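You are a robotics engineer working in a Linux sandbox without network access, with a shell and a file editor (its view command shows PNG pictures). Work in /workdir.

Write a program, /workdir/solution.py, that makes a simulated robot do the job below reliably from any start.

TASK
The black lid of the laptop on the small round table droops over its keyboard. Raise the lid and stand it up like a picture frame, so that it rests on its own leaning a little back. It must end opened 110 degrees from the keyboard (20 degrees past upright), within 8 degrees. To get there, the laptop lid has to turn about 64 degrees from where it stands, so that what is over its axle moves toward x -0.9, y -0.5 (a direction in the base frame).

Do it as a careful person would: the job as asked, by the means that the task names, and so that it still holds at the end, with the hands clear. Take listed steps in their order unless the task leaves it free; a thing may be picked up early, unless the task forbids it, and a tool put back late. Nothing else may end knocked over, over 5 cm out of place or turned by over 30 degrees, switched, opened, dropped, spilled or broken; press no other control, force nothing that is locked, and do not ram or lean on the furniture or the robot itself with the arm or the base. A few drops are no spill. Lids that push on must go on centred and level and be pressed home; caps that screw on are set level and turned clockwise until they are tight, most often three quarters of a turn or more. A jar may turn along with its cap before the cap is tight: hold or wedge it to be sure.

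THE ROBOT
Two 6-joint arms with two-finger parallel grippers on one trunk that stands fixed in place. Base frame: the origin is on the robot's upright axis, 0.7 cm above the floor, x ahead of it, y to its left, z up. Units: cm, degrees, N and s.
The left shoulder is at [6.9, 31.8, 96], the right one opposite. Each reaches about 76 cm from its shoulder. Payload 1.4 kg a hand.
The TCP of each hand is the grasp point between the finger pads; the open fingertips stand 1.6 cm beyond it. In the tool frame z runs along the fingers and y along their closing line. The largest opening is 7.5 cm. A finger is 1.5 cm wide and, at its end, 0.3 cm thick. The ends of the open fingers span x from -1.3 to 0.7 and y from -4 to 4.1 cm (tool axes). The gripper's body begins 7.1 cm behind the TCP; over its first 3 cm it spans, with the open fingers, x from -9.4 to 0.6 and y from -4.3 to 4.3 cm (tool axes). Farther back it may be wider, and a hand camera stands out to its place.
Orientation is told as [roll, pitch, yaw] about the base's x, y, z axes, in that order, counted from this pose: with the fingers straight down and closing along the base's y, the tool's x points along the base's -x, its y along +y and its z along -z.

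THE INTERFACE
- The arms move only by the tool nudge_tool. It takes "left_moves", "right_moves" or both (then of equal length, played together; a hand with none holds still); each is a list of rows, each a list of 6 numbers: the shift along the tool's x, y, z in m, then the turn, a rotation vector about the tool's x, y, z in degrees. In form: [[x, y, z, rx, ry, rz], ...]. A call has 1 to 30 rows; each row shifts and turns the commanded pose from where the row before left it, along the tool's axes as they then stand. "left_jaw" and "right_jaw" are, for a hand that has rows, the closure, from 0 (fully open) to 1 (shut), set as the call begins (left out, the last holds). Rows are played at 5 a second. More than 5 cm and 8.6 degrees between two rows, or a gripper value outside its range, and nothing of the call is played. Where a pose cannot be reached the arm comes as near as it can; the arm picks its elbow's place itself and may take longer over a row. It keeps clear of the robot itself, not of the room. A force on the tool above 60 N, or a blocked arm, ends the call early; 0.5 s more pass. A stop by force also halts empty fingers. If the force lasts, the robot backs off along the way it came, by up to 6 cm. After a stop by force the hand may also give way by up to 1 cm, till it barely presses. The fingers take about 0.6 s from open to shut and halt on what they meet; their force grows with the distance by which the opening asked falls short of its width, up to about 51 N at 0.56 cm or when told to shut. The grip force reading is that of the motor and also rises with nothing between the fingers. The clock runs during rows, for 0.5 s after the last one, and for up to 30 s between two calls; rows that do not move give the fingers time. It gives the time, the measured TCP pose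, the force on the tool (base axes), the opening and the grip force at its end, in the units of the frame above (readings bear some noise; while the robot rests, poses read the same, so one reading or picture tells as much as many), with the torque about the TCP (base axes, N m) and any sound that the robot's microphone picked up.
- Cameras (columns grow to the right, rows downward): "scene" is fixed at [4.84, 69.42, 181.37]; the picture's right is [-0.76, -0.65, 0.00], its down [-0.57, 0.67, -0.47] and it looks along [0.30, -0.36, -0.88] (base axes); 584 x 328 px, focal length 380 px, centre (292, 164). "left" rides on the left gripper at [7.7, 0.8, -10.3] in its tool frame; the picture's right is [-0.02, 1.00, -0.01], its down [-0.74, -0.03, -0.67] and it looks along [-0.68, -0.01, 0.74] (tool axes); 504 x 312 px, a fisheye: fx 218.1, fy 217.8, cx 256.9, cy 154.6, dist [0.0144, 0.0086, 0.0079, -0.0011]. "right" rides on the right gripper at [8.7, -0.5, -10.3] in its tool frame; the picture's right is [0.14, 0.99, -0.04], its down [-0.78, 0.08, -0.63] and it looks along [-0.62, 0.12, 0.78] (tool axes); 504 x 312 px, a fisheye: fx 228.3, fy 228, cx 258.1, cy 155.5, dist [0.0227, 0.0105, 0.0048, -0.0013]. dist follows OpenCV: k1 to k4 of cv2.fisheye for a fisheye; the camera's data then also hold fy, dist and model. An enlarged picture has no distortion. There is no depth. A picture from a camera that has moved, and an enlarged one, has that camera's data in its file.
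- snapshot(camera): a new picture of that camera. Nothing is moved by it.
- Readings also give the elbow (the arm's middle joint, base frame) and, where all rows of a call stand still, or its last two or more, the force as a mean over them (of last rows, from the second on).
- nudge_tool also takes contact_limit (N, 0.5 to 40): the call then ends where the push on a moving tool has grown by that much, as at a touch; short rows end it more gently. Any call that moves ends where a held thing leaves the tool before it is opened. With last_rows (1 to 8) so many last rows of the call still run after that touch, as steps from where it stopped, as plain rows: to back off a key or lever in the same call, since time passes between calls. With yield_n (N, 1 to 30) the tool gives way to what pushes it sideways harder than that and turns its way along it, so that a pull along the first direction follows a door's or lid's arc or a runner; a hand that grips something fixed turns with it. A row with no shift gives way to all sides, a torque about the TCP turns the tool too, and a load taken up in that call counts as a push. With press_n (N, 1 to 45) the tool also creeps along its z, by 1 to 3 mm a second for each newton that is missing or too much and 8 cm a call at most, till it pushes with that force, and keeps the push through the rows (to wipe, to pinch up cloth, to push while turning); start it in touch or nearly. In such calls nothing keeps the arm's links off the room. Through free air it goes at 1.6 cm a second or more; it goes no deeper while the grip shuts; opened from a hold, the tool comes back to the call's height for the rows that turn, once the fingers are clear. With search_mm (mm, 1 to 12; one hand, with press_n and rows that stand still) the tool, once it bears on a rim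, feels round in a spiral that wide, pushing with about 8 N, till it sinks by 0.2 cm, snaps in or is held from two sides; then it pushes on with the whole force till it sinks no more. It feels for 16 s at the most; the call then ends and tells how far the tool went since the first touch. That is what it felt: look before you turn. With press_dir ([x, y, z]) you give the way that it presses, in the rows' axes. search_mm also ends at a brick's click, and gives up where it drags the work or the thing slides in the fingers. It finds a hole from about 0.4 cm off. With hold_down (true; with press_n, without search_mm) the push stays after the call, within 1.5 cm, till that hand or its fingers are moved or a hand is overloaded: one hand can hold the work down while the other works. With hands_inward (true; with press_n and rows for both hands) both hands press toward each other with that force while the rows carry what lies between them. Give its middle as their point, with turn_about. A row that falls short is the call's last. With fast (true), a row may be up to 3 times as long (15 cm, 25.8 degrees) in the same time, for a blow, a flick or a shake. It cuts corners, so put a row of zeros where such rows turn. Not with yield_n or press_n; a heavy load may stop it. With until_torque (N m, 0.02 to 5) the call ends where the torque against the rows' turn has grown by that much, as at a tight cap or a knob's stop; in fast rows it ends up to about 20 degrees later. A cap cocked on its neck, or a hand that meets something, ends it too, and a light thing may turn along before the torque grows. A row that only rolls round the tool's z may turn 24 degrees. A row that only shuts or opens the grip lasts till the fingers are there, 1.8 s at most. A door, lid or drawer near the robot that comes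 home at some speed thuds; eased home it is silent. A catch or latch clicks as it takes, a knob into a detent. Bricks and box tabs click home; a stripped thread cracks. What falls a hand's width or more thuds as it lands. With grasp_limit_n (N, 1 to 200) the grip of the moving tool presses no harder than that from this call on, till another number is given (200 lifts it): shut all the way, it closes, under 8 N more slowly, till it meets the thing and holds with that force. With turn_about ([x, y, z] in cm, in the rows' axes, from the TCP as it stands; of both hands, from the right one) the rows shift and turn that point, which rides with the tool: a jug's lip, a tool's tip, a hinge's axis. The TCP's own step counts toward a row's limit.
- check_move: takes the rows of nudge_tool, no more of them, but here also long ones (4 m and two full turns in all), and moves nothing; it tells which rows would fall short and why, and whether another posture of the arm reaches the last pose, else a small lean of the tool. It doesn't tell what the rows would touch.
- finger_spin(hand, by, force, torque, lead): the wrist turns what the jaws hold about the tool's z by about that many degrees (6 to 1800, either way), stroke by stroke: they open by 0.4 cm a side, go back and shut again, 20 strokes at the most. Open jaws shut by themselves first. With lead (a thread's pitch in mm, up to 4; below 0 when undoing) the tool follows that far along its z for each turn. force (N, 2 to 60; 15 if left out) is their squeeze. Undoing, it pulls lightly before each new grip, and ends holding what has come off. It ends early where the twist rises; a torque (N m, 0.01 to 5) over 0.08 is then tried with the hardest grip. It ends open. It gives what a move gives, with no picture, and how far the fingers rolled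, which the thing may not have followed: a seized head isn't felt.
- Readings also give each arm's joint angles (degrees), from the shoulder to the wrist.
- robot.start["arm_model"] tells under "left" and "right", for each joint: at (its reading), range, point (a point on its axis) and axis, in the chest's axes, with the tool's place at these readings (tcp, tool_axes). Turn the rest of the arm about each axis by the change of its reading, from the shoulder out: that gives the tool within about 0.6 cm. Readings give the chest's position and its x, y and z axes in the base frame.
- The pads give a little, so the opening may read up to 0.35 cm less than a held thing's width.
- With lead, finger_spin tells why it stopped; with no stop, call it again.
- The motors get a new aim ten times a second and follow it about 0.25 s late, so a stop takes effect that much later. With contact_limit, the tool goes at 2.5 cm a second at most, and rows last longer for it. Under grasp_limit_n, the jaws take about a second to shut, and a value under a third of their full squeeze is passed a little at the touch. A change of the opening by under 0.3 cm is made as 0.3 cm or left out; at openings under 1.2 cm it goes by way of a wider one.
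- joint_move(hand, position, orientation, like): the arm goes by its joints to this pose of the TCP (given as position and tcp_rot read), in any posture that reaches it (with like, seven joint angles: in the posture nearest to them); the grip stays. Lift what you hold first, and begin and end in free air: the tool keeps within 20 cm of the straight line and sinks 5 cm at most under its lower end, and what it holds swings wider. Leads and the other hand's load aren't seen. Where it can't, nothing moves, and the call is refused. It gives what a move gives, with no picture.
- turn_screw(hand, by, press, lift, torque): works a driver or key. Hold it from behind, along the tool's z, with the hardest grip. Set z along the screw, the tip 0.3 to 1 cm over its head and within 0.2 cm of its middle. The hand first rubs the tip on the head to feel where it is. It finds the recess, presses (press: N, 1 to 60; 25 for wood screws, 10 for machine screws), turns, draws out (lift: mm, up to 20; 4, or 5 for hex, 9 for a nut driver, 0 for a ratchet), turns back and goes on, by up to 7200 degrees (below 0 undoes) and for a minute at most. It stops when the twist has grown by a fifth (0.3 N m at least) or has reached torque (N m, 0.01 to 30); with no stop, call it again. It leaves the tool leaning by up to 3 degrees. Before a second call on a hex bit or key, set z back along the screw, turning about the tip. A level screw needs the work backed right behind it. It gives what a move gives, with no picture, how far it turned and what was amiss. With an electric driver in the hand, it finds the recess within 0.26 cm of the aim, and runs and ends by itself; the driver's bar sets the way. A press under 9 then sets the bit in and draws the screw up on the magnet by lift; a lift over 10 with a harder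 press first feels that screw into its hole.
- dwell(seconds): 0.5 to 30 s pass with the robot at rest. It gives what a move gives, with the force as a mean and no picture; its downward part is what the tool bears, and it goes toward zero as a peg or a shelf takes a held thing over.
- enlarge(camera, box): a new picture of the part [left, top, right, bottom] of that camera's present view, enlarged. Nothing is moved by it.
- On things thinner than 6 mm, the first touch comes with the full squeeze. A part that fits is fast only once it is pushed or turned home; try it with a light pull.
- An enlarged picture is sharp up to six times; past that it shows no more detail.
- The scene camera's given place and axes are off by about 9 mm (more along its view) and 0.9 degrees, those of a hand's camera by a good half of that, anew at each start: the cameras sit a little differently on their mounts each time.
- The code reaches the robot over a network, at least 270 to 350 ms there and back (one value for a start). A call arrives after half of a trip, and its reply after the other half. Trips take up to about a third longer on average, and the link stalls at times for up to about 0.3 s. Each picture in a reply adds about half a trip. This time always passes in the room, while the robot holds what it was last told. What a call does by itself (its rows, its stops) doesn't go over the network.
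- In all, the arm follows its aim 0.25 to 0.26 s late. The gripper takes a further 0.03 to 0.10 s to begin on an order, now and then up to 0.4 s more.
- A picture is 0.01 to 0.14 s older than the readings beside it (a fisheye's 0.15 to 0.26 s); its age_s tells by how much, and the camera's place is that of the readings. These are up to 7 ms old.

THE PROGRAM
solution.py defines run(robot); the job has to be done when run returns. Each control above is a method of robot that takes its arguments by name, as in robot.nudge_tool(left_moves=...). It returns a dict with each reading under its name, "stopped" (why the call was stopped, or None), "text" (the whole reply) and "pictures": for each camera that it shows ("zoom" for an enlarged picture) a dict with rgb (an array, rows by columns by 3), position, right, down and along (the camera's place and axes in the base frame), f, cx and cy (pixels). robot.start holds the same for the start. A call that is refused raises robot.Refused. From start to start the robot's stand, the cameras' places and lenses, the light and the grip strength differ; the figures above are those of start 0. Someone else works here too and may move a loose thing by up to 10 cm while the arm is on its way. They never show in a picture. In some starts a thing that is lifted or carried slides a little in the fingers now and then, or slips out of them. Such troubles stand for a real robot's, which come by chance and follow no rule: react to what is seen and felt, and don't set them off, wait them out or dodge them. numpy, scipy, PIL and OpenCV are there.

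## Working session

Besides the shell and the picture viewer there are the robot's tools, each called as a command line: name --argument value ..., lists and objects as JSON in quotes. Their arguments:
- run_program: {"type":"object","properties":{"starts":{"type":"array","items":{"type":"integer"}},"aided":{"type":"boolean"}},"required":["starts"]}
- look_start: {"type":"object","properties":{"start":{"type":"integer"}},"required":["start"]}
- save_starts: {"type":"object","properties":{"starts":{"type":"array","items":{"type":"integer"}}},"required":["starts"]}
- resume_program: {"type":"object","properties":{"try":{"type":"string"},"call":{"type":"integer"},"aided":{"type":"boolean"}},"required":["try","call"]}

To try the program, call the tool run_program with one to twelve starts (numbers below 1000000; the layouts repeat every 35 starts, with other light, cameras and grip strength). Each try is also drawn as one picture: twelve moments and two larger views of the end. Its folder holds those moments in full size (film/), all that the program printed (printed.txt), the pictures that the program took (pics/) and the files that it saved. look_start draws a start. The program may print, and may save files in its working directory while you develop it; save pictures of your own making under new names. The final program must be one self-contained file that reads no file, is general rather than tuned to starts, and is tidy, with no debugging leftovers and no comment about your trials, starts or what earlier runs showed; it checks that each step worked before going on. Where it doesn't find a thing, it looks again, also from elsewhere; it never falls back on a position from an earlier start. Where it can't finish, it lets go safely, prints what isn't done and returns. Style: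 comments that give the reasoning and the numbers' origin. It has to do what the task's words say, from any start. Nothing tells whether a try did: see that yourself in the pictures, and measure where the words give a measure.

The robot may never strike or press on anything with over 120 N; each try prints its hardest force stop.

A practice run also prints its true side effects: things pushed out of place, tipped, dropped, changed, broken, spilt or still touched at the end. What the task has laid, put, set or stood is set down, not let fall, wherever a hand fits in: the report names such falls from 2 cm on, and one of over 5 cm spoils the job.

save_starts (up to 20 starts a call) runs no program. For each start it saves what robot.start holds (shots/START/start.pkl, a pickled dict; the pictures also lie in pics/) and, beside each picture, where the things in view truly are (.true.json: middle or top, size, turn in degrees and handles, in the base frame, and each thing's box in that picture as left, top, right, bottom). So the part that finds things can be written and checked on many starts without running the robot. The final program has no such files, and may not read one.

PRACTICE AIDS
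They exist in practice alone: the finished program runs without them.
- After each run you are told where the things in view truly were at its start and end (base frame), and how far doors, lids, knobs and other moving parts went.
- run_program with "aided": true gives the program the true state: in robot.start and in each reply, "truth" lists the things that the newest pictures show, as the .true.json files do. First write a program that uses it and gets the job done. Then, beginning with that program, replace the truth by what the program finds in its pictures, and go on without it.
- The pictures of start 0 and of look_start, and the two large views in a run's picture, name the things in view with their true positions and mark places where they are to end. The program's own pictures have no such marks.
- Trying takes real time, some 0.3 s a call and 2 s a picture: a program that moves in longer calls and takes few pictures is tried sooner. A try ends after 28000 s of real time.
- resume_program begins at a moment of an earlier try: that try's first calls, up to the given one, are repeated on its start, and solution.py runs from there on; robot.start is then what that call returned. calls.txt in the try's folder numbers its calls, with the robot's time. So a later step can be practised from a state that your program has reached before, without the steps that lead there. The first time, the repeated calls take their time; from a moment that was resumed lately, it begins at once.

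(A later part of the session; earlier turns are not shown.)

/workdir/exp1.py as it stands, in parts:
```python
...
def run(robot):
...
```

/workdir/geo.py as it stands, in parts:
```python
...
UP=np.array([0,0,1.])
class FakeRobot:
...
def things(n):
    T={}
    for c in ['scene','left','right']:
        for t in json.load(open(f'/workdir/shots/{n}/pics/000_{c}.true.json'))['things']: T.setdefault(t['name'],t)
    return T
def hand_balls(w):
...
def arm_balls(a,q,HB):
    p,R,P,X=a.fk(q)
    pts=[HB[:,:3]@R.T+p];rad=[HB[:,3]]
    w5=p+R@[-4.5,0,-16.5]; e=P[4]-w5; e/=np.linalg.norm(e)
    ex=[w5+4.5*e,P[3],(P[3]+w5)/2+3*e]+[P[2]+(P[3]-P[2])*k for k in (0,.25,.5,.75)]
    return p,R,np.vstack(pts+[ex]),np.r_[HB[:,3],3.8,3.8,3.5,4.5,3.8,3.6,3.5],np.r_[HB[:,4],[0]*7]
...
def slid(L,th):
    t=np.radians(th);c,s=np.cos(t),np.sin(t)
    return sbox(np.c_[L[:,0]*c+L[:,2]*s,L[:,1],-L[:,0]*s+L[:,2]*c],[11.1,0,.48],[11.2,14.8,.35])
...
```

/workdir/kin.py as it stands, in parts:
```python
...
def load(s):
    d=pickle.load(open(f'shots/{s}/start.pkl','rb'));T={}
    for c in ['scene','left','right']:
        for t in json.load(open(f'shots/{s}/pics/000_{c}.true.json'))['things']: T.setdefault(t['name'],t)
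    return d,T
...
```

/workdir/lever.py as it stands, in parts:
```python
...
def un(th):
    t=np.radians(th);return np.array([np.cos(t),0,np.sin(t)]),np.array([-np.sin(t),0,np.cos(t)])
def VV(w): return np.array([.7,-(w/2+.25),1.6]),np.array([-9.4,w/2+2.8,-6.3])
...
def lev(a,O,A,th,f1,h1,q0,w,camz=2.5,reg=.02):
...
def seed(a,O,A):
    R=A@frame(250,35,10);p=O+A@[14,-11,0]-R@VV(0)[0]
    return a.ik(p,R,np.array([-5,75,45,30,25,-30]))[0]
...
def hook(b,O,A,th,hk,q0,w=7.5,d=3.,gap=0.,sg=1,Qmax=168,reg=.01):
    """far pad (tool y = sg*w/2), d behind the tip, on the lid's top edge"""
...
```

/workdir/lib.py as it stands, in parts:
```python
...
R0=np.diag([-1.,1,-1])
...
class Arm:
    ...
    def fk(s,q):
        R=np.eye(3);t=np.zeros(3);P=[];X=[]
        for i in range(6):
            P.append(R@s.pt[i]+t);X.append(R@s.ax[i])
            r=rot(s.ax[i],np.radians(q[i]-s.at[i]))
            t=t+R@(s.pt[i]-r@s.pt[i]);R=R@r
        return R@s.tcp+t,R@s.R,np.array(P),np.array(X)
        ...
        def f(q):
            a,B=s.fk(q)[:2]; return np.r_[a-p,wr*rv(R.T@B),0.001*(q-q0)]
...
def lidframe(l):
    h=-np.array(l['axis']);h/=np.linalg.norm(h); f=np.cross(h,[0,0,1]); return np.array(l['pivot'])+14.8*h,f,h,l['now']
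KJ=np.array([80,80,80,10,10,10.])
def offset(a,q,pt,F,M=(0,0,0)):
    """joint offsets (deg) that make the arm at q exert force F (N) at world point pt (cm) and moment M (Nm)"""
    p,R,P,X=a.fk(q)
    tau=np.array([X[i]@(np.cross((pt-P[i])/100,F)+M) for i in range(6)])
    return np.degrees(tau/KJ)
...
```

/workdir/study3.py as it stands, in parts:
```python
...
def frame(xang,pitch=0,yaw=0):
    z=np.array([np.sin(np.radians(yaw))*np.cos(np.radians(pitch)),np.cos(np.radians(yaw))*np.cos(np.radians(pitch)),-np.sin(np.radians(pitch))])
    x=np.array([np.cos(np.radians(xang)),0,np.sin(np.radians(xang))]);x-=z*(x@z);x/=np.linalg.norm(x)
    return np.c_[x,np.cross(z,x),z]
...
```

```bash
cd /workdir && cat > sim.py <<'EOF'
"""Own rough model of the arms, the table and the laptop, for trying controllers offline."""
import mujoco, pickle, sys, time
from geo import *
class Refused(Exception): pass
def S(v): return ' '.join('%.5f'%x for x in np.ravel(v))
def finger(s):
    V=[]
    for z,xs,t0,t1 in [(1.6,(.7,-.6),0,.25),(0,(.7,-2),0,.55),(-2,(.7,-3.8),0,1.1),(-4,(.7,-6),0,2.),(-6.3,(.7,-9.4),0,2.8)]:
        V.append([(x,s*t,z) for x in xs for t in (t0,t1)])
    return [np.array(V[i]+V[i+1])/100 for i in range(4)]
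class Sim:
    Refused=Refused
    def __init__(s,n,tau=3.,mu=.33,mut=.3,seed=0,err=1.,mass=1.,flex=.075,fr=1.):
        rng=np.random.default_rng(seed+1000*n)
        s.start=pickle.load(open(f'/workdir/shots/{n}/start.pkl','rb'));s.T=things(n)
        s.O,f,h,s.th0=lidframe(s.T['laptop lid']);s.A=np.c_[f,h,UP];s.flex=flex
        s.arms={k:Arm(s,k) for k in('left','right')}
        s.off={k:err*rng.normal(size=6)*[.2,.2,.3,1.5,1.5,1.5] for k in s.arms}
        X='';ACT='';EQ=''
        ME=''.join(f'<mesh name="f{j}{i}" vertex="{S(v)}"/>' for j,sg in enumerate((1,-1)) for i,v in enumerate(finger(sg)))
        for k,a in s.arms.items():
            ct='contype="2" conaffinity="5"' if k=='left' else 'contype="4" conaffinity="3"'
            for i in range(6):
                X+=f'<body name="{k}{i}" gravcomp="1"><inertial pos="{S(a.pt[i]/100)}" mass="{[1,1,1,.5,.4,.3][i]}" diaginertia=".002 .002 .002"/><joint name="{k}{i}" pos="{S(a.pt[i]/100)}" axis="{S(a.ax[i])}" range="{S(np.radians(a.rng[i]-a.at[i]))}" armature=".05" damping="{[8,8,8,1,1,1][i]}" frictionloss="{fr*[.8,.8,.8,.08,.08,.08][i]}"/>'
                ACT+=f'<position name="{k}{i}" joint="{k}{i}" kp="{KJ[i]/(1+flex)}"/>'
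                if i in(1,2): X+=f'<geom name="{k}link{i}" type="capsule" fromto="{S(a.pt[i]/100)} {S(a.pt[i+1]/100)}" size=".035" {ct}/>'
                if i==3: X+=f'<geom name="{k}link3" type="capsule" fromto="{S(a.pt[3]/100)} {S((a.tcp+a.R@[-4.5,0,-16.5])/100+(a.pt[4]-a.tcp-a.R@[-4.5,0,-16.5])/np.linalg.norm(a.pt[4]-a.tcp-a.R@[-4.5,0,-16.5])*.045)}" size=".034" {ct}/>'
            q=Rot.from_matrix(a.R).as_quat()
            X+=f'<body name="{k}tool" pos="{S(a.tcp/100)}" quat="{S(np.r_[q[3],q[:3]])}" gravcomp="1"><inertial pos="0 0 -.1" mass=".3" diaginertia=".001 .001 .001"/>'
            X+=f'<geom name="{k}plate" type="box" pos="-.044 0 -.082" size=".05 .043 .011" {ct}/><geom name="{k}motor" type="cylinder" pos="-.045 0 -.14" size=".031 .047" {ct}/><geom name="{k}cam" type="box" pos=".09 0 -.118" size=".017 .017 .017" {ct}/><geom name="{k}brk" type="box" pos=".035 0 -.122" size=".045 .006 .004" {ct}/>'
            for j,sg in enumerate((1,-1)):
                X+=f'<body name="{k}f{j}" gravcomp="1"><inertial pos="0 0 0" mass=".1" diaginertia=".0001 .0001 .0001"/><joint name="{k}f{j}" type="slide" axis="0 {sg} 0" range="0 .0375" armature="1" damping="100"/>'+''.join(f'<geom name="{k}f{j}_{i}" type="mesh" mesh="f{j}{i}" {ct}/>' for i in range(4))+'</body>'
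            EQ+=f'<joint joint1="{k}f0" joint2="{k}f1" solref=".005 1"/>'
            ACT+=f'<position name="{k}jaw" joint="{k}f0" kp="36000" forcerange="-102 102"/>'
            X+='</body>'*7
        q=Rot.from_matrix(s.A).as_quat();Q=S(np.r_[q[3],q[:3]]);W=lambda p:S((s.O+s.A@p)/100)
        OB=''
        for nm,t in s.T.items():
            if nm in('water bottle','bottle cap'): OB+=f'<geom name="{nm}" type="cylinder" pos="{S(np.array(t["centre"])/100)}" size="{t["size"][0]/200} {t["size"][2]/200}"/>'
            if nm in('small parts box','parts carton'): OB+=f'<geom name="{nm}" type="box" pos="{S(np.array(t["centre"])/100)}" size="{S(np.array(t["size"])/200)}" euler="0 0 {np.radians(t["yaw"])}"/>'
        xml=f'''<mujoco><compiler angle="radian"/><option timestep=".002" integrator="implicitfast" cone="elliptic" impratio="10" noslip_iterations="3"/>
<default><geom friction="{mu} .002 .0001" solref=".006 1" contype="1" conaffinity="7"/></default><asset>{ME}</asset><worldbody><light pos="0 0 3"/>
<geom name="table" type="box" pos="{W([-1,3,-3.5])}" quat="{Q}" size=".31 .29 .02" friction="{mut} .002 .0001" priority="1" rgba="1 .5 0 1"/>{OB}{X}
<body name="base" pos="{W([0,0,0])}" quat="{Q}"><freejoint name="base"/><geom name="base" type="box" pos=".115 0 -.0075" size=".114 .148 .0075" mass="{.9*mass}"/>
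<body name="lid"><joint name="lid" axis="0 -1 0" range="0 2.27" frictionloss="{tau}" damping=".05" armature=".002" solreffriction=".005 1" solimpfriction=".99 .999 .001"/><geom name="lid" type="box" pos=".1115 0 .0048" size=".1115 .148 .0035" mass="{.42*mass}" rgba=".1 .1 .1 1"/></body></body>
</worldbody><equality>{EQ}</equality><actuator>{ACT}</actuator></mujoco>'''
        s.m=m=mujoco.MjModel.from_xml_string(xml);s.d=d=mujoco.MjData(m)
        d.joint('lid').qpos[0]=np.radians(s.th0)
        s.ji={k:[m.joint(f'{k}{i}').qposadr[0] for i in range(6)] for k in s.arms}
        s.ai={k:[m.actuator(f'{k}{i}').id for i in range(6)] for k in s.arms}
        s.w={k:7.5 for k in s.arms};s.wg=dict(s.w);s.gl={k:51. for k in s.arms}
        for k in s.arms:
            d.joint(k+'f0').qpos[0]=d.joint(k+'f1').qpos[0]=.0375;d.actuator(k+'jaw').ctrl[0]=.0375
            d.qpos[s.ji[k]]=np.radians(s.off[k])
        s.hits={};s.maxtilt=0;s.maxlead=0;s.blocked=0;s.calls=0
        s.play({k:a.q for k,a in s.arms.items()},.3)
        s.start=dict(s.start);s.start['truth']=s.truth()
    def qm(s,k):
        a=s.arms[k];qt=np.degrees(s.d.qpos[s.ji[k]])+a.at-s.off[k];return qt+s.flex/(1+s.flex)*(a.q-qt)
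    def play(s,goal,T):
        n=max(1,int(T/.02));q0={k:a.q.copy() for k,a in s.arms.items()}
        for i in range(n):
            for k,a in s.arms.items():
                a.q=q0[k]+(goal.get(k,q0[k])-q0[k])*(i+1)/n
                s.d.ctrl[s.ai[k]]=np.radians(a.q-a.at+s.off[k])
                s.w[k]+=np.clip(s.wg[k]-s.w[k],-.25,.25);j=s.m.actuator(k+'jaw');s.d.ctrl[j.id]=s.w[k]/200;j.forcerange[:]=[-2*s.gl[k],2*s.gl[k]]
            mujoco.mj_step(s.m,s.d,10)
        for (a,b),F in s.contacts().items(): s.hits[a,b]=max(s.hits.get((a,b),0),np.linalg.norm(F[0]))
        s.maxtilt=max(s.maxtilt,s.state()[4])
    def contacts(s):
        C={};f=np.zeros(6)
        for i in range(s.d.ncon):
            c=s.d.contact[i];a,b=s.m.geom(c.geom1).name,s.m.geom(c.geom2).name
            mujoco.mj_contactForce(s.m,s.d,i,f);F=c.frame.reshape(3,3).T@f[:3]
            if not a.startswith(('left','right')):a,b,F=b,a,-F
            if (a,b) in(('base','table'),('table','base')) or f[0]<.05:continue
            k=(a.split('_')[0],b);o=C.get(k,[np.zeros(3),np.zeros(3),0]);C[k]=[o[0]+F@s.A,o[1]+f[0]*((c.pos*100-s.O)@s.A),o[2]+f[0]]
        return {k:(v[0],v[1]/v[2]) for k,v in C.items()}
    def state(s):
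        b=s.d.body('base');R=s.A.T@b.xmat.reshape(3,3);c=(b.xpos*100-s.O)@s.A+R@[11.5,0,0]-[11.5,0,0]
        return np.degrees(s.d.joint('lid').qpos[0]),c[0],c[1],np.degrees(np.arctan2(R[1,0],R[0,0])),np.degrees(np.arccos(min(1,R[2,2])))
    def show(s): return 'th %.1f d(%.1f %.1f) yaw %.1f tilt %.1f '%s.state()+' '.join(f'{a}>{b} {F.round(0)}@{p.round(0)}' for (a,b),(F,p) in s.contacts().items())
    def truth(s):
        b=s.d.body('base');R=b.xmat.reshape(3,3)
        return [dict(name='laptop lid',axis=list(-R[:,1]),pivot=list(b.xpos*100-14.8*R[:,1]),now=s.state()[0])]
    def read(s,stopped=None):
        r=dict(time=s.d.time,stopped=stopped,pictures={},text='')
        for k,a in s.arms.items():
            q=s.qm(k);p,R,P,X=a.fk(q);Jm=np.r_[np.cross(X,(p-P)/100).T,X.T]
            W=-np.linalg.lstsq(Jm.T,KJ*np.radians(a.q-q),rcond=1e-3)[0]
            r.update({k+'_position':list(p),k+'_tcp_rot':list(Rot.from_matrix(R@R0).as_euler('xyz',degrees=True)),k+'_joint angles':list(np.insert(q,2,0)),k+'_width':round(float(s.d.joint(k+'f0').qpos[0]*200),2),k+'_contact_force':list(W[:3]),k+'_wrist_torque':list(W[3:])})
        return r
    def solve(s,a,p,R,q):
        for _ in range(8):
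            p1,R1,P,X=a.fk(q);e=np.r_[p-p1,15*Rot.from_matrix(R@R1.T).as_rotvec()]
            if np.abs(e).max()<1e-3:break
            Jm=np.r_[np.cross(X,p1-P).T,15*X.T];q=np.clip(q+np.degrees(Jm.T@np.linalg.solve(Jm@Jm.T+.05*np.eye(6),e)),a.rng[:,0],a.rng[:,1])
        return q
    def nudge_tool(s,left_moves=None,right_moves=None,left_jaw=None,right_jaw=None,grasp_limit_n=None,**kw):
        M={k:v for k,v in(('left',left_moves),('right',right_moves)) if v};s.calls+=1
        for k,j in(('left',left_jaw),('right',right_jaw)):
            if j is not None and k in M:
                if not 0<=j<=1: raise Refused('jaw')
                s.wg[k]=7.5*(1-j)
            if grasp_limit_n and k in M:s.gl[k]=min(51,grasp_limit_n)
        n=len(next(iter(M.values())));assert n<=30
        for i in range(n):
            g={}
            for k,rows in M.items():
                a=s.arms[k];x=np.array(rows[i]);assert np.linalg.norm(x[:3])<=.05 and np.linalg.norm(x[3:])<=8.6
                a.cp=a.cp+a.cR@x[:3]*100;a.cR=a.cR@Rot.from_rotvec(x[3:],degrees=True).as_matrix();g[k]=s.solve(a,a.cp,a.cR,a.q)
            s.play(g,.2)
            for k in M:
                a=s.arms[k];q=s.qm(k);lead=np.linalg.norm(a.fk(q)[0]-a.cp);s.maxlead=max(s.maxlead,lead)
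                if lead>24:
                    s.blocked+=1;a.cp,a.cR=a.fk(q)[:2];s.play({k:q},.1);s.play({},.5);return s.read(f'stopped ({k} hand): the arm was blocked')
        s.play({},.5);return s.read()
    def dwell(s,seconds): s.play({},seconds);return s.read()
    def snapshot(s,camera):
        r=s.read();r['truth']=s.truth();return r
if __name__=='__main__':
    import solution as X,lib
    s=Sim(8,tau=float(sys.argv[1]),err=0);o=s.nudge_tool
    def nt(**k):
        r=o(**k);print('   ',s.show(),'lead %.0f'%s.maxlead);return r
    s.nudge_tool=nt;t=time.time();X.run(s);print(time.time()-t)
EOF
python sim.py 2.7 2>&1 | cut -c1-250
```

```text
    th 50.5 d(0.0 0.0) yaw 0.0 tilt 0.0  lead 2
    th 50.5 d(0.0 0.0) yaw 0.0 tilt 0.0  lead 2
    th 50.5 d(0.0 0.0) yaw 0.0 tilt 0.0  lead 2
    th 50.5 d(0.0 0.0) yaw 0.0 tilt 0.0  lead 2
    th 50.5 d(0.0 0.0) yaw 0.0 tilt 0.0 leftf1>table [ 1. -0. -3.]@[-0. -8. -1.] leftf0>base [ 1. -0.  0.]@[ 0. -7. -1.] rightf1>base [  1.   2. -15.]@[ 13. -12.  -0.] lead 10
    th 52.3 d(-0.0 -0.0) yaw -0.0 tilt 0.0 leftf1>table [-0.  1. -3.]@[-0. -8. -1.] leftf0>base [ 4. -1. -1.]@[ 0. -7. -1.] rightplate>lid [-14.   2.   5.]@[ 12. -13.  16.] rightf1>base [  5.  -0. -17.]@[ 13. -12.  -0.] lead 10
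    th 57.3 d(-0.0 -0.0) yaw -0.1 tilt 0.0 leftf1>table [-0.  1. -3.]@[-0. -8. -1.] leftf0>base [ 7. -1. -2.]@[ 0. -7. -1.] rightplate>lid [-15.   1.   4.]@[ 10. -13.  16.] rightf1>base [  4.   0. -16.]@[ 13. -12.  -0.] lead 10
    th 61.9 d(-0.0 -0.0) yaw -0.1 tilt 0.0 leftf1>table [-0.  1. -2.]@[-0. -8. -1.] leftf0>base [10. -1. -2.]@[ 0. -7. -1.] rightplate>lid [-16.   0.   3.]@[  8. -13.  15.] rightf1>base [  2.   1. -16.]@[ 14. -12.  -0.] lead 11
    th 65.3 d(-0.0 -0.0) yaw -0.1 tilt 0.0 leftf1>table [ 0.  0. -2.]@[-0. -8. -1.] leftf0>base [12. -1. -2.]@[ 0. -7. -1.] rightf0>lid [-20.   2.   2.]@[  6. -10.  13.] rightf1>base [  3.  -0. -16.]@[ 14. -12.  -0.] lead 13
67 tau 246 tip [ 13.3 -11.9  -0.8] est 66.3 true 65.3 [-0. -0.] yaw -0.1 F [31. -1. 12.] L [-0.1 -7.7 -1.2] [-19.   4.   6.] -0.02
    th 69.5 d(-0.0 -0.0) yaw -0.1 tilt 0.0 leftf1>table [ 0.  0. -2.]@[-0. -8. -1.] leftf0>base [15. -1. -3.]@[ 0. -7. -1.] rightf0>lid [-21.   3.   1.]@[  5. -10.  13.] rightf1>base [  1.  -1. -14.]@[ 15. -12.  -0.] lead 16
    th 70.8 d(-0.1 -0.0) yaw -0.1 tilt 2.6 leftf1>table [ 1.  0. -2.]@[-0. -8. -1.] leftf0>base [16.  0. -1.]@[ 0. -7. -1.] rightf0>base [-1. -2. -8.]@[  7. -11.   0.] rightf0>lid [-22.  -0.  -1.]@[  4. -10.  13.] rightf1>base [ -0.   3. -10.]@[ 14. 
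    th 70.9 d(-0.1 -0.0) yaw -0.1 tilt 3.1 leftf1>table [ 0.  0. -2.]@[-0. -8. -1.] leftf0>base [17.  0. -2.]@[ 0. -7. -1.] rightf0>base [-2. -1. -9.]@[  7. -11.   0.] rightf0>lid [-22.  -0.  -1.]@[  3. -10.  13.] rightf1>base [ -0.   3. -10.]@[ 14. 
    th 71.0 d(-0.1 -0.0) yaw -0.1 tilt 3.3 leftf1>table [ 0.  0. -1.]@[-0. -8. -1.] leftf0>base [18.  0. -2.]@[ 0. -7. -1.] rightf0>base [-2.  0. -9.]@[  7. -11.   0.] rightf0>lid [-22.  -1.  -1.]@[  3. -10.  13.] rightf1>base [ -1.   3. -10.]@[ 14. 
76 tau 340 tip [ 13.  -11.7  -0.5] est 77.4 true 71.0 [-0.1 -0. ] yaw -0.1 F [37. -1. 19.] L [ 0.2 -7.7 -0.9] [-27.   4.   6.] -0.02
    th 71.0 d(-0.5 -0.3) yaw -2.0 tilt 0.0 rightf0>base [ 2. -1. -6.]@[  6. -11.  -0.] rightf0>lid [-11.   2.   8.]@[  3. -10.  13.] rightf1>base [  4.  -2. -15.]@[ 13. -12.  -0.] lead 21
    th 71.0 d(-0.5 -0.3) yaw -2.0 tilt 0.0 rightf0>base [ 1. -0. -3.]@[  6. -11.  -0.] rightf0>lid [-10.   1.   4.]@[  3. -10.  13.] rightf1>base [  4.  -2. -14.]@[ 13. -12.  -0.] lead 21
c[ 7.1  1.3 21.1] Q113 z[ 0.71 -0.3  -0.64] m[-0.67 -0.   -0.74] q[ 38.  68.  24.  37.  87. -77.]
    th 71.0 d(-0.5 -0.3) yaw -2.0 tilt 0.0 rightf0>base [ 1. -0. -3.]@[  6. -11.  -0.] rightf0>lid [-10.   1.   4.]@[  3. -10.  13.] rightf1>base [  4.  -2. -14.]@[ 13. -12.  -0.] lead 21
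    th 71.0 d(-0.5 -0.3) yaw -2.0 tilt 0.0 rightf0>base [ 1. -0. -3.]@[  6. -11.  -0.] rightf0>lid [-10.   1.   4.]@[  3. -10.  13.] rightf1>base [  4.  -2. -14.]@[ 13. -12.  -0.] lead 21
    th 71.0 d(-0.5 -0.3) yaw -2.0 tilt 0.0 leftf1>lid [ 6. -1. -4.]@[ 4.  2. 16.] rightf0>base [ 1. -0. -3.]@[  6. -11.  -0.] rightf0>lid [-9.  2.  4.]@[  3. -10.  13.] rightf1>base [  4.  -2. -13.]@[ 14. -12.  -0.] lead 21
in tip [ 13.2 -12.5  -0.7] est 74.8 true 71.0 [-0.5  0.1] yaw -2.0 F [ 1.  1. 13.] L [ 6.7  1.2 18.9] [-53.  20. -12.] 7.5
    th 71.0 d(-0.5 -0.3) yaw -2.1 tilt 0.0 leftf1>lid [ 6. -1. -4.]@[ 4.  2. 16.] rightf0>base [ 1. -0. -6.]@[  6. -11.  -0.] rightf0>lid [-8.  2.  4.]@[  3. -10.  13.] rightf1>base [  5.  -2. -21.]@[ 14. -12.  -0.] lead 21
    th 70.6 d(-0.3 -0.4) yaw -2.7 tilt 0.0 leftf0>lid [-2. -0. -2.]@[ 6.  1. 21.] leftf1>lid [10. -2. -7.]@[ 6.  1. 21.] rightf0>base [ 1. -0. -5.]@[  6. -11.  -0.] rightf0>lid [-12.   2.   6.]@[  4. -10.  13.] rightf1>base [  7.  -3. -25.]@[ 14. -12
71 Q116 w7.5 tip [ 13.1 -12.8  -1.2] est 73.5 true 70.6 [-0.2  0.1] yaw -2.7 F [-0.  1. 24.] L [ 6.2  0.6 20.8] [-33.  14.   1.] 0.02
    th 70.7 d(-0.3 -0.4) yaw -2.7 tilt 0.0 leftf0>lid [-1. -0. -6.]@[ 6.  1. 21.] rightf0>base [-0. -0. -1.]@[  6. -11.  -0.] rightf0>lid [-9.  1.  0.]@[  4. -10.  13.] rightf1>base [  6.  -2. -23.]@[ 14. -12.  -0.] lead 21
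78 Q125 w5.6 tip [ 13.1 -12.8  -1.2] est 73.6 true 70.7 [-0.2  0.1] yaw -2.7 F [-0.  1. 24.] L [ 6.   0.6 20.8] [23. -7. 15.] 0.03
    th 70.7 d(-0.3 -0.4) yaw -2.7 tilt 0.0 rightf0>base [ 1. -0. -2.]@[  6. -11.  -0.] rightf0>lid [-10.   1.   2.]@[  4. -10.  13.] rightf1>base [  6.  -2. -24.]@[ 14. -12.  -0.] lead 21
84 Q135 w3.9 tip [ 13.1 -12.8  -1.2] est 73.6 true 70.7 [-0.2  0.1] yaw -2.7 F [-0.  1. 24.] L [ 0.4  1.4 13.7] [ 28. -11.   9.] 0.0
    th 70.7 d(-0.3 -0.4) yaw -2.7 tilt 0.0 rightf0>base [ 1. -0. -2.]@[  6. -11.  -0.] rightf0>lid [-10.   1.   2.]@[  4. -10.  13.] rightf1>base [  6.  -2. -24.]@[ 14. -12.  -0.] lead 21
91 Q145 w2.8 tip [ 13.1 -12.8  -1.2] est 73.6 true 70.7 [-0.2  0.1] yaw -2.7 F [-0.  1. 24.] L [-1.8  1.7 14. ] [ 35. -16.  12.] -0.0
    th 70.7 d(-0.3 -0.4) yaw -2.7 tilt 0.0 rightf0>base [ 1. -0. -2.]@[  6. -11.  -0.] rightf0>lid [-10.   1.   2.]@[  4. -10.  13.] rightf1>base [  6.  -2. -23.]@[ 14. -12.  -0.] lead 21
97 Q155 w2.0 tip [ 13.1 -12.8  -1.2] est 73.6 true 70.7 [-0.2  0.1] yaw -2.7 F [-0.  1. 24.] L [-3.9  2.  14.2] [ 36. -18.  13.] -0.0
    th 70.7 d(-0.3 -0.4) yaw -2.7 tilt 0.0 rightf0>base [ 1. -0. -2.]@[  6. -11.  -0.] rightf0>lid [-10.   1.   2.]@[  4. -10.  13.] rightf1>base [  6.  -2. -23.]@[ 14. -12.  -0.] lead 21
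104 Q165 w1.3 tip [ 13.1 -12.8  -1.2] est 73.6 true 70.7 [-0.2  0.1] yaw -2.7 F [-0.  1. 24.] L [-5.9  2.2 14.2] [ 35. -19.  13.] -0.0
    th 70.7 d(-0.3 -0.4) yaw -2.7 tilt 0.0 rightf0>base [ 1. -0. -2.]@[  6. -11.  -0.] rightf0>lid [-10.   1.   1.]@[  4. -10.  13.] rightf1>base [  6.  -2. -23.]@[ 14. -12.  -0.] lead 21
110 Q172 w1.2 tip [ 13.1 -12.8  -1.2] est 73.6 true 70.7 [-0.2  0.1] yaw -2.7 F [-0.  1. 24.] L [-8.1  2.5 13.5] [16. -8.  5.] -0.0
3.4889793395996094
```

```bash
cd /workdir && cat > st4.py <<'EOF'
from lever import *
def lev2(a,O,A,th,f1,h1,q0,w,clear=1.5):
    HB=hand_balls(w);vb,vl=VV(w);u,n=un(th)
    hand=np.r_[HB[:,3]==0,[False]*7]
    def f(q,info=False):
        p,R,B,rad,fin=arm_balls(a,q,HB);L=(B-O)@A;Rl=A.T@R
        tip=(p+R@vb-O)@A;cam=(p+R@[9,0,-11.8]-O)@A;t2=(p+R@(vb*[1,-1,1])-O)@A
        e=L[hand]@n;k=e.argmax();c=L[hand][k];wt=np.exp(4*(e-e.max()));cm=wt@L[hand]/wt.sum()
        dl=(slid(L,th)-rad)[~hand]
        if info:
            tau=300;r2=c@u;Fl=tau/r2*(n-.25*u)
            o=offset(a,q,O+A@c,A@Fl)+offset(a,q,p+R@vb,A@[3,0,-17])
            return f"b{tip.round(1)} t2 {t2[2]:.1f} v{HB[k,:3]} r2 {c@u:.1f} n{c@n:.1f} ch{c[1]:.1f} camz{cam[2]:.1f} z{Rl[:,2]} lid{dl.min():.1f} q{q.round(0)} lead {np.linalg.norm(a.fk(q+o)[0]-p):.0f}"
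        return np.r_[3*(tip[0]-f1),10*tip[2],.7*(tip[1]-h1),5*(np.log(np.exp(8*e).sum())/8-0.15),3*max(0,-11.8-cm[1]),.35*(cm@u-19),3*max(0,clear*w/7.5-t2[2]),3*np.maximum(0,1.2-dl),3*max(0,2.5-cam[2]),.005*(q-q0),2*(Rl[:,2]-[.2,.75,-.6])]
    lo=a.rng[:,0]+8;hi=a.rng[:,1]-8;lo[2]=25;hi[3]-=12
    r=least_squares(f,np.clip(q0,lo+.1,hi-.1),bounds=(lo,hi));return r.x,f(r.x,True),r.cost
if __name__=='__main__':
  for s in [33,8]:
    rb=FakeRobot(s);T=things(s);O,f,h,th0=lidframe(T['laptop lid']);A=np.c_[f,h,UP];a=Arm(rb,'right')
    q=seed(a,O,A);print(s)
    for th,w in [(41,0),(46,0),(52,2.5),(58,5),(64,7.5),(70,7.5),(76,7.5),(82,7.5)]:
        q,i,c=lev2(a,O,A,th,14.5,-10,q,w);print('  ',th,i,round(c,1))
EOF
python st4.py
```

```text
33
   41 b[15.2 -8.9 -0.1] t2 0.2 v[ 0.6  4.3 -9.3] r2 11.6 n1.0 ch-13.1 camz2.0 z[ 0.5   0.69 -0.53] lid0.4 q[ 6. 87. 25. 16. 59. 21.] lead 12 28.9
   46 b[14.9 -9.  -0. ] t2 0.2 v[ 0.6  4.3 -9.3] r2 11.6 n0.4 ch-13.0 camz2.3 z[ 0.49  0.67 -0.56] lid0.6 q[ 7. 86. 25. 19. 60. 18.] lead 14 13.5
   52 b[ 14.2 -10.6   0. ] t2 1.9 v[ 0.6  4.3 -9.3] r2 13.7 n0.0 ch-12.0 camz6.2 z[ 0.54  0.53 -0.65] lid1.1 q[ 8. 79. 35. 20. 70. 38.] lead 15 3.1
   58 b[ 13.9 -11.3   0. ] t2 3.6 v[ 0.6  4.3 -9.3] r2 12.8 n-0.0 ch-12.0 camz5.3 z[ 0.6   0.56 -0.57] lid0.9 q[ 8. 71. 54.  3. 70. 37.] lead 18 5.8
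   64 b[ 13.7 -11.6   0. ] t2 5.1 v[ 0.6  4.3 -9.3] r2 12.1 n-0.0 ch-12.0 camz4.5 z[ 0.63  0.6  -0.5 ] lid0.8 q[ 8. 67. 64. -8. 68. 34.] lead 21 8.3
   70 b[ 13.9 -10.4   0. ] t2 1.8 v[ 0.7   6.55 -6.3 ] r2 7.5 n-0.1 ch-10.7 camz2.5 z[ 0.32  0.74 -0.6 ] lid1.1 q[  9.  75.  41.  22.  54. -18.] lead 28 10.5
   76 b[ 13.4 -10.7   0.1] t2 1.3 v[ 0.7   6.55 -6.3 ] r2 6.8 n-0.3 ch-10.7 camz2.4 z[ 0.35  0.71 -0.61] lid1.2 q[ 10.  71.  50.  16.  56. -19.] lead 33 17.0
   82 b[ 13.  -10.4   0.1] t2 1.1 v[ 0.7   6.55 -6.3 ] r2 6.4 n-0.4 ch-10.5 camz2.3 z[ 0.35  0.71 -0.61] lid1.2 q[ 11.  69.  54.  14.  57. -21.] lead 36 25.7
8
   41 b[15. -8. -0.] t2 0.2 v[-9.4  4.3 -9.3] r2 22.3 n0.3 ch-12.0 camz1.8 z[ 0.25  0.8  -0.54] lid0.4 q[-4. 85. 25. 32. 43. -4.] lead 7 12.3
   46 b[14.7 -9.6 -0. ] t2 0.2 v[-9.4  4.3 -9.3] r2 21.2 n0.2 ch-11.7 camz2.2 z[ 0.23  0.77 -0.6 ] lid0.8 q[ -4.  83.  25.  39.  46. -20.] lead 8 2.5
   52 b[ 14.5 -10.4   0. ] t2 0.8 v[-9.4  4.3 -9.3] r2 19.9 n0.1 ch-11.6 camz2.5 z[ 0.15  0.77 -0.62] lid1.2 q[ -3.  82.  25.  46.  44. -35.] lead 9 0.1
   58 b[ 14.5 -10.1   0. ] t2 1.0 v[-9.4  4.3 -9.3] r2 18.5 n0.1 ch-11.0 camz2.5 z[ 0.09  0.78 -0.62] lid1.2 q[ -2.  78.  32.  46.  43. -46.] lead 10 0.1
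   64 b[ 14.5 -10.    0. ] t2 1.7 v[-9.4   6.55 -6.3 ] r2 16.3 n0.2 ch-8.6 camz2.5 z[ 0.03  0.8  -0.6 ] lid2.5 q[ -3.  81.  25.  54.  40. -50.] lead 12 0.8
   70 b[ 14.1 -10.    0.1] t2 1.0 v[-9.4   6.55 -6.3 ] r2 14.9 n-0.0 ch-9.2 camz2.5 z[-0.01  0.78 -0.62] lid3.2 q[ -2.  81.  25.  58.  40. -62.] lead 13 3.8
   76 b[ 13.6 -10.    0.1] t2 0.4 v[-9.4   6.55 -6.3 ] r2 13.7 n-0.2 ch-9.6 camz2.9 z[-0.05  0.75 -0.66] lid3.5 q[ -2.  81.  25.  62.  43. -71.] lead 15 13.0
   82 b[ 13.3 -10.6   0.2] t2 -0.2 v[-9.4   6.55 -6.3 ] r2 12.3 n-0.2 ch-8.7 camz5.5 z[-0.04  0.61 -0.79] lid2.7 q[  1.  79.  25.  66.  54. -78.] lead 17 25.3
```

```bash
cd /workdir && cat > st5.py <<'EOF'
from st4 import *
for s in range(35):
    rb=FakeRobot(s);T=things(s);O,f,h,th0=lidframe(T['laptop lid']);A=np.c_[f,h,UP];a=Arm(rb,'right');b=Arm(rb,'left')
    Qs=[hook(b,O,A,th,1,np.array([30,65,30,50,88,-78.]),d=2.5)[1] for th in (60,66,72)]
    out=''
    if O[1]<20:
        q=seed(a,O,A)
        for th,w in [(46,0),(52,2.5),(58,5),(64,7.5),(70,7.5)]:
            q,i,c=lev(a,O,A,th,14.5,-11,q,w)
        out=i[:i.index('cam')]+i[i.index(' q'):]
    print(s,'%.0f'%th0,((a.pt[1]-O)@A).round(0)[:2],((b.pt[1]-O)@A).round(0)[:2],np.round(Qs),out)
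EOF
python st5.py | sed 's/  */ /g'
```

```text
0 46 [-65. -36.] [-36. 18.] [142. 148. 155.] 
1 63 [-40. -33.] [-56. 24.] [102. 113. 123.] b[ 14.5 -11. 0. ] v[-9.4 6.55 -6.3 ] r2 14.0 n0.1 ch-8.6 q[ -1. 64. 62. 28. 46. -53.]
2 62 [-34. -39.] [-49. 19.] [121. 130. 139.] b[ 14.5 -11. 0. ] v[-9.4 6.55 -6.3 ] r2 13.9 n0.1 ch-8.4 q[ 8. 53. 84. 10. 50. -43.]
3 60 [-37. -39.] [-53. 19.] [113. 123. 133.] b[ 14.5 -11. 0. ] v[-9.4 6.55 -6.3 ] r2 13.9 n0.1 ch-8.4 q[ 6. 60. 72. 17. 49. -44.]
4 49 [-42. -37.] [-50. 23.] [118. 128. 137.] b[ 14.5 -11. 0. ] v[-9.4 6.55 -6.3 ] r2 14.0 n0.1 ch-8.6 q[ 9. 74. 44. 35. 47. -50.]
5 52 [-41. -39.] [-46. 20.] [127. 136. 143.] b[ 14.5 -11. 0. ] v[-9.4 6.55 -6.3 ] r2 14.0 n0.1 ch-8.6 q[ 15. 71. 47. 32. 48. -47.]
6 65 [-42. -35.] [-48. 25.] [121. 130. 139.] b[ 14.5 -11. 0. ] v[-9.4 6.55 -6.3 ] r2 14.0 n0.1 ch-8.7 q[ 10. 75. 39. 41. 46. -53.]
7 46 [-67. -40.] [-38. 15.] [139. 146. 152.] 
8 50 [-41. -34.] [-57. 24.] [ 96. 108. 118.] b[ 14.5 -11. 0. ] v[-9.4 6.55 -6.3 ] r2 14.0 n0.1 ch-8.6 q[ -2. 67. 55. 34. 46. -54.]
9 64 [-67. -41.] [-39. 14.] [140. 146. 153.] 
10 51 [-45. -37.] [-51. 22.] [115. 124. 134.] b[ 14.4 -11.2 0. ] v[-9.4 6.55 -6.3 ] r2 13.6 n0.1 ch-7.5 q[ 12. 83. 25. 38. 52. -43.]
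11 46 [-40. -40.] [-55. 18.] [108. 118. 128.] b[ 14.5 -11. 0. ] v[-9.4 6.55 -6.3 ] r2 14.0 n0.1 ch-8.6 q[ 6. 68. 53. 28. 49. -45.]
12 62 [-45. -35.] [-55. 24.] [104. 114. 124.] b[ 14.4 -11. 0. ] v[-9.4 6.55 -6.3 ] r2 13.7 n0.1 ch-7.6 q[ 6. 83. 25. 41. 50. -47.]
13 60 [-42. -37.] [-51. 22.] [117. 127. 136.] b[ 14.5 -11. 0. ] v[-9.4 6.55 -6.3 ] r2 14.0 n0.1 ch-8.7 q[ 9. 77. 38. 38. 47. -50.]
14 58 [-40. -41.] [-53. 18.] [112. 122. 132.] b[ 14.5 -11. 0. ] v[-9.4 6.55 -6.3 ] r2 14.0 n0.1 ch-8.6 q[ 9. 69. 51. 28. 49. -44.]
15 62 [-38. -39.] [-50. 20.] [120. 129. 138.] b[ 14.5 -11. 0. ] v[-9.4 6.55 -6.3 ] r2 13.9 n0.1 ch-8.5 q[ 9. 64. 63. 22. 49. -46.]
16 61 [-46. -36.] [-55. 23.] [107. 117. 127.] b[ 14.4 -11.1 0. ] v[-9.4 6.55 -6.3 ] r2 13.6 n0.1 ch-7.4 q[ 8. 84. 25. 38. 51. -44.]
17 49 [-38. -33.] [-51. 26.] [113. 123. 132.] b[ 14.5 -11. 0. ] v[-9.4 6.55 -6.3 ] r2 13.9 n0.1 ch-8.5 q[ 2. 58. 72. 24. 46. -53.]
18 46 [-42. -34.] [-53. 25.] [110. 120. 129.] b[ 14.5 -11. 0. ] v[-9.4 6.55 -6.3 ] r2 14.0 n0.1 ch-8.7 q[ 4. 71. 46. 38. 46. -53.]
19 47 [-68. -37.] [-40. 19.] [137. 143. 150.] 
20 55 [-39. -33.] [-50. 26.] [117. 126. 135.] b[ 14.5 -11. 0. ] v[-9.4 6.55 -6.3 ] r2 13.9 n0.1 ch-8.5 q[ 3. 63. 67. 25. 46. -53.]
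21 55 [-37. -32.] [-52. 26.] [111. 120. 130.] b[ 14.5 -11. 0. ] v[-9.4 6.55 -6.3 ] r2 13.9 n0.1 ch-8.5 q[ -0. 56. 76. 22. 46. -53.]
22 62 [-37. -33.] [-54. 25.] [107. 117. 127.] b[ 14.5 -11. 0. ] v[-9.4 6.55 -6.3 ] r2 13.9 n0.1 ch-8.5 q[ -2. 58. 76. 20. 46. -52.]
23 48 [-41. -34.] [-48. 25.] [120. 129. 138.] b[ 14.5 -11. 0. ] v[-9.4 6.55 -6.3 ] r2 14.0 n0.1 ch-8.7 q[ 8. 70. 51. 34. 46. -54.]
24 55 [-38. -41.] [-49. 18.] [124. 133. 142.] b[ 14.5 -11. 0. ] v[-9.4 6.55 -6.3 ] r2 13.9 n0.1 ch-8.5 q[ 12. 65. 64. 19. 50. -43.]
25 61 [-41. -36.] [-57. 22.] [ 99. 111. 121.] b[ 14.5 -11. 0. ] v[-9.4 6.55 -6.3 ] r2 14.0 n0.1 ch-8.6 q[ 1. 70. 50. 33. 46. -51.]
26 49 [-39. -40.] [-46. 20.] [127. 135. 143.] b[ 14.5 -11. 0. ] v[-9.4 6.55 -6.3 ] r2 13.9 n0.1 ch-8.5 q[ 14. 65. 60. 24. 49. -45.]
27 63 [-44. -39.] [-54. 20.] [110. 120. 130.] b[ 14.4 -11. 0. ] v[-9.4 6.55 -6.3 ] r2 13.7 n0.1 ch-7.7 q[ 10. 83. 25. 39. 51. -43.]
28 55 [-36. -34.] [-53. 24.] [111. 121. 130.] b[ 14.5 -11. 0. ] v[-9.4 6.55 -6.3 ] r2 13.9 n0.1 ch-8.5 q[ -0. 56. 79. 17. 47. -51.]
29 55 [-42. -35.] [-49. 25.] [119. 127. 136.] b[ 14.5 -11. 0. ] v[-9.4 6.55 -6.3 ] r2 14.0 n0.1 ch-8.7 q[ 8. 71. 46. 37. 46. -53.]
30 65 [-39. -40.] [-50. 19.] [120. 129. 138.] b[ 14.5 -11. 0. ] v[-9.4 6.55 -6.3 ] r2 13.9 n0.1 ch-8.5 q[ 11. 65. 59. 25. 49. -45.]
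31 55 [-40. -37.] [-58. 21.] [ 98. 110. 121.] b[ 14.5 -11. 0. ] v[-9.4 6.55 -6.3 ] r2 14.0 n0.1 ch-8.6 q[ 0. 67. 57. 28. 47. -49.]
32 52 [-39. -41.] [-48. 18.] [125. 134. 142.] b[ 14.5 -11. 0. ] v[-9.4 6.55 -6.3 ] r2 13.9 n0.1 ch-8.5 q[ 14. 68. 55. 25. 50. -44.]
33 46 [-45. -38.] [-55. 21.] [106. 116. 126.] b[ 14.4 -11. 0. ] v[-9.4 6.55 -6.3 ] r2 13.6 n0.1 ch-7.4 q[ 9. 82. 25. 39. 52. -43.]
34 49 [-45. -39.] [-55. 20.] [109. 119. 129.] b[ 14.4 -11.3 0. ] v[-9.4 6.55 -6.3 ] r2 13.6 n0.1 ch-7.5 q[ 11. 84. 25. 35. 53. -40.]
```

```bash
cd /workdir && cat > st6.py <<'EOF'
from lever import *
def lev3(a,O,A,th,f1,h1,q0,w,tau=320,wl=.5):
    HB=hand_balls(w);vb,vl=VV(w);u,n=un(th)
    hand=np.r_[HB[:,3]==0,[False]*7]
    def f(q,info=False):
        p,R,B,rad,fin=arm_balls(a,q,HB);L=(B-O)@A;Rl=A.T@R
        tip=(p+R@vb-O)@A;cam=(p+R@[9,0,-11.8]-O)@A;t2=(p+R@(vb*[1,-1,1])-O)@A
        e=L[hand]@n;k=e.argmax();c=L[hand][k];wt=np.exp(3*(e-e.max()));cm=wt@L[hand]/wt.sum()
        dl=(slid(L,th)-rad)[~hand]
        r2=cm@u;Fl=tau/r2*(n-.25*u)
        o=offset(a,q,O+A@cm,A@Fl)+offset(a,q,p+R@vb,A@[3,0,-19]);lead=np.linalg.norm(a.fk(q+o)[0]-p)
        if info:
            return f"b{tip.round(1)} t2 {t2[2]:.1f} v{HB[k,:3]} r2 {c@u:.1f} n{c@n:.1f} ch{c[1]:.1f} camz{cam[2]:.1f} z{Rl[:,2]} lid{dl.min():.1f} q{q.round(0)} o{o.round(0)} lead {lead:.0f}"
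        return np.r_[3*(tip[0]-f1),10*tip[2],.7*(tip[1]-h1),5*(np.log(np.exp(8*e).sum())/8-0.15),3*max(0,-11.8-cm[1]),3*max(0,r2-19.5),3*max(0,.5*w/7.5-t2[2]),3*np.maximum(0,1.2-dl),3*max(0,2.5-cam[2]),.005*(q-q0),2*(Rl[:,2]-[.15,.75,-.6]),wl*max(0,lead-12)]
    lo=a.rng[:,0]+8;hi=a.rng[:,1]-8;lo[2]=25;hi[3]-=12
    r=least_squares(f,np.clip(q0,lo+.1,hi-.1),bounds=(lo,hi));return r.x,f(r.x,True),r.cost
if __name__=='__main__':
  for s in [33,3,21]:
   for wl in (0,.4):
    rb=FakeRobot(s);T=things(s);O,f,h,th0=lidframe(T['laptop lid']);A=np.c_[f,h,UP];a=Arm(rb,'right')
    q=seed(a,O,A);print(s,wl)
    for th,w in [(46,0),(52,2.5),(58,5),(64,7.5),(70,7.5)]:
        q=lev(a,O,A,th,14.5,-11,q,w)[0]
        q2,i,c=lev3(a,O,A,th,14.5,-10.5,q,w,wl=wl)
        if th in(58,70):print('  ',th,i,round(c,1))
EOF
python st6.py | sed 's/  */ /g'
```

```text
33 0
 58 b[ 14.2 -10. 0. ] t2 3.0 v[ 0.6 4.3 -9.3] r2 12.0 n-0.1 ch-12.5 camz4.1 z[ 0.43 0.69 -0.58] lid0.9 q[ 8. 83. 28. 23. 58. 14.] o[ 4. 7. 5. 23. -5. -1.] lead 19 4.0
 70 b[ 14.3 -10.7 0. ] t2 0.3 v[-9.4 6.55 -6.3 ] r2 14.0 n0.1 ch-7.2 camz2.4 z[ 0.21 0.74 -0.64] lid1.2 q[ 9. 82. 25. 39. 51. -41.] o[ 5. 9. 6. 25. -5. -3.] lead 21 0.6
33 0.4
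 58 b[ 14. -10.6 0. ] t2 3.1 v[ 0.6 4.3 -9.3] r2 12.6 n-0.1 ch-12.4 camz5.1 z[ 0.44 0.65 -0.61] lid0.9 q[ 8. 83. 25. 27. 61. 18.] o[ 4. 7. 5. 22. -5. -2.] lead 18 7.3
 70 b[ 14.3 -12. 0. ] t2 0.3 v[-9.4 6.55 -6.3 ] r2 14.0 n0.2 ch-8.9 camz2.3 z[ 0.19 0.75 -0.63] lid2.2 q[ 7. 82. 25. 41. 49. -44.] o[ 5. 9. 6. 24. -4. -4.] lead 20 6.5
3 0
 58 b[ 14.5 -10.5 0. ] t2 0.9 v[-9.4 4.3 -9.3] r2 18.4 n0.1 ch-11.2 camz2.5 z[ 0.12 0.77 -0.62] lid1.2 q[ 4. 65. 60. 23. 47. -36.] o[ 3. 6. 5. 13. 1. -4.] lead 13 0.0
 70 b[ 14.5 -10.5 0. ] t2 0.5 v[-9.4 6.55 -6.3 ] r2 14.2 n0.1 ch-9.2 camz2.5 z[ 0.03 0.77 -0.64] lid3.1 q[ 5. 64. 61. 29. 45. -52.] o[ 4. 8. 7. 20. 0. -4.] lead 18 0.1
3 0.4
 58 b[ 14.5 -10.5 0. ] t2 0.9 v[-9.4 4.3 -9.3] r2 18.4 n0.1 ch-11.5 camz2.8 z[ 0.02 0.77 -0.64] lid1.7 q[ 4. 72. 46. 39. 44. -47.] o[ 3. 6. 4. 12. 3. -5.] lead 12 0.1
 70 b[ 14.4 -10.7 0. ] t2 0.5 v[-9.4 6.55 -6.3 ] r2 14.3 n0.1 ch-11.7 camz2.5 z[-0.15 0.75 -0.64] lid4.4 q[ 3. 82. 25. 64. 40. -73.] o[ 4. 8. 5. 15. 7. -3.] lead 15 0.9
21 0
 58 b[ 14.5 -10.5 0. ] t2 0.9 v[-9.4 4.3 -9.3] r2 18.4 n0.1 ch-11.2 camz2.5 z[ 0.12 0.77 -0.62] lid1.2 q[ -1. 62. 65. 28. 44. -45.] o[ 2. 6. 5. 12. 3. -4.] lead 12 0.0
 70 b[ 14.5 -10.5 0. ] t2 0.5 v[-9.4 6.55 -6.3 ] r2 14.2 n0.1 ch-9.1 camz2.5 z[ 0.03 0.77 -0.64] lid3.1 q[ -1. 61. 65. 35. 43. -61.] o[ 3. 7. 6. 19. 3. -4.] lead 16 0.1
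21 0.4
 58 b[ 14.5 -10.5 0. ] t2 0.9 v[-9.4 4.3 -9.3] r2 18.4 n0.1 ch-11.3 camz2.5 z[ 0.1 0.77 -0.62] lid1.3 q[ -1. 62. 63. 30. 43. -46.] o[ 2. 6. 5. 12. 3. -4.] lead 12 0.0
 70 b[ 14.5 -10.6 0. ] t2 0.5 v[-9.4 6.55 -6.3 ] r2 14.3 n0.1 ch-11.3 camz2.7 z[-0.14 0.75 -0.65] lid4.3 q[ -2. 76. 34. 68. 41. -82.] o[ 3. 7. 5. 14. 9. -3.] lead 14 0.4
```

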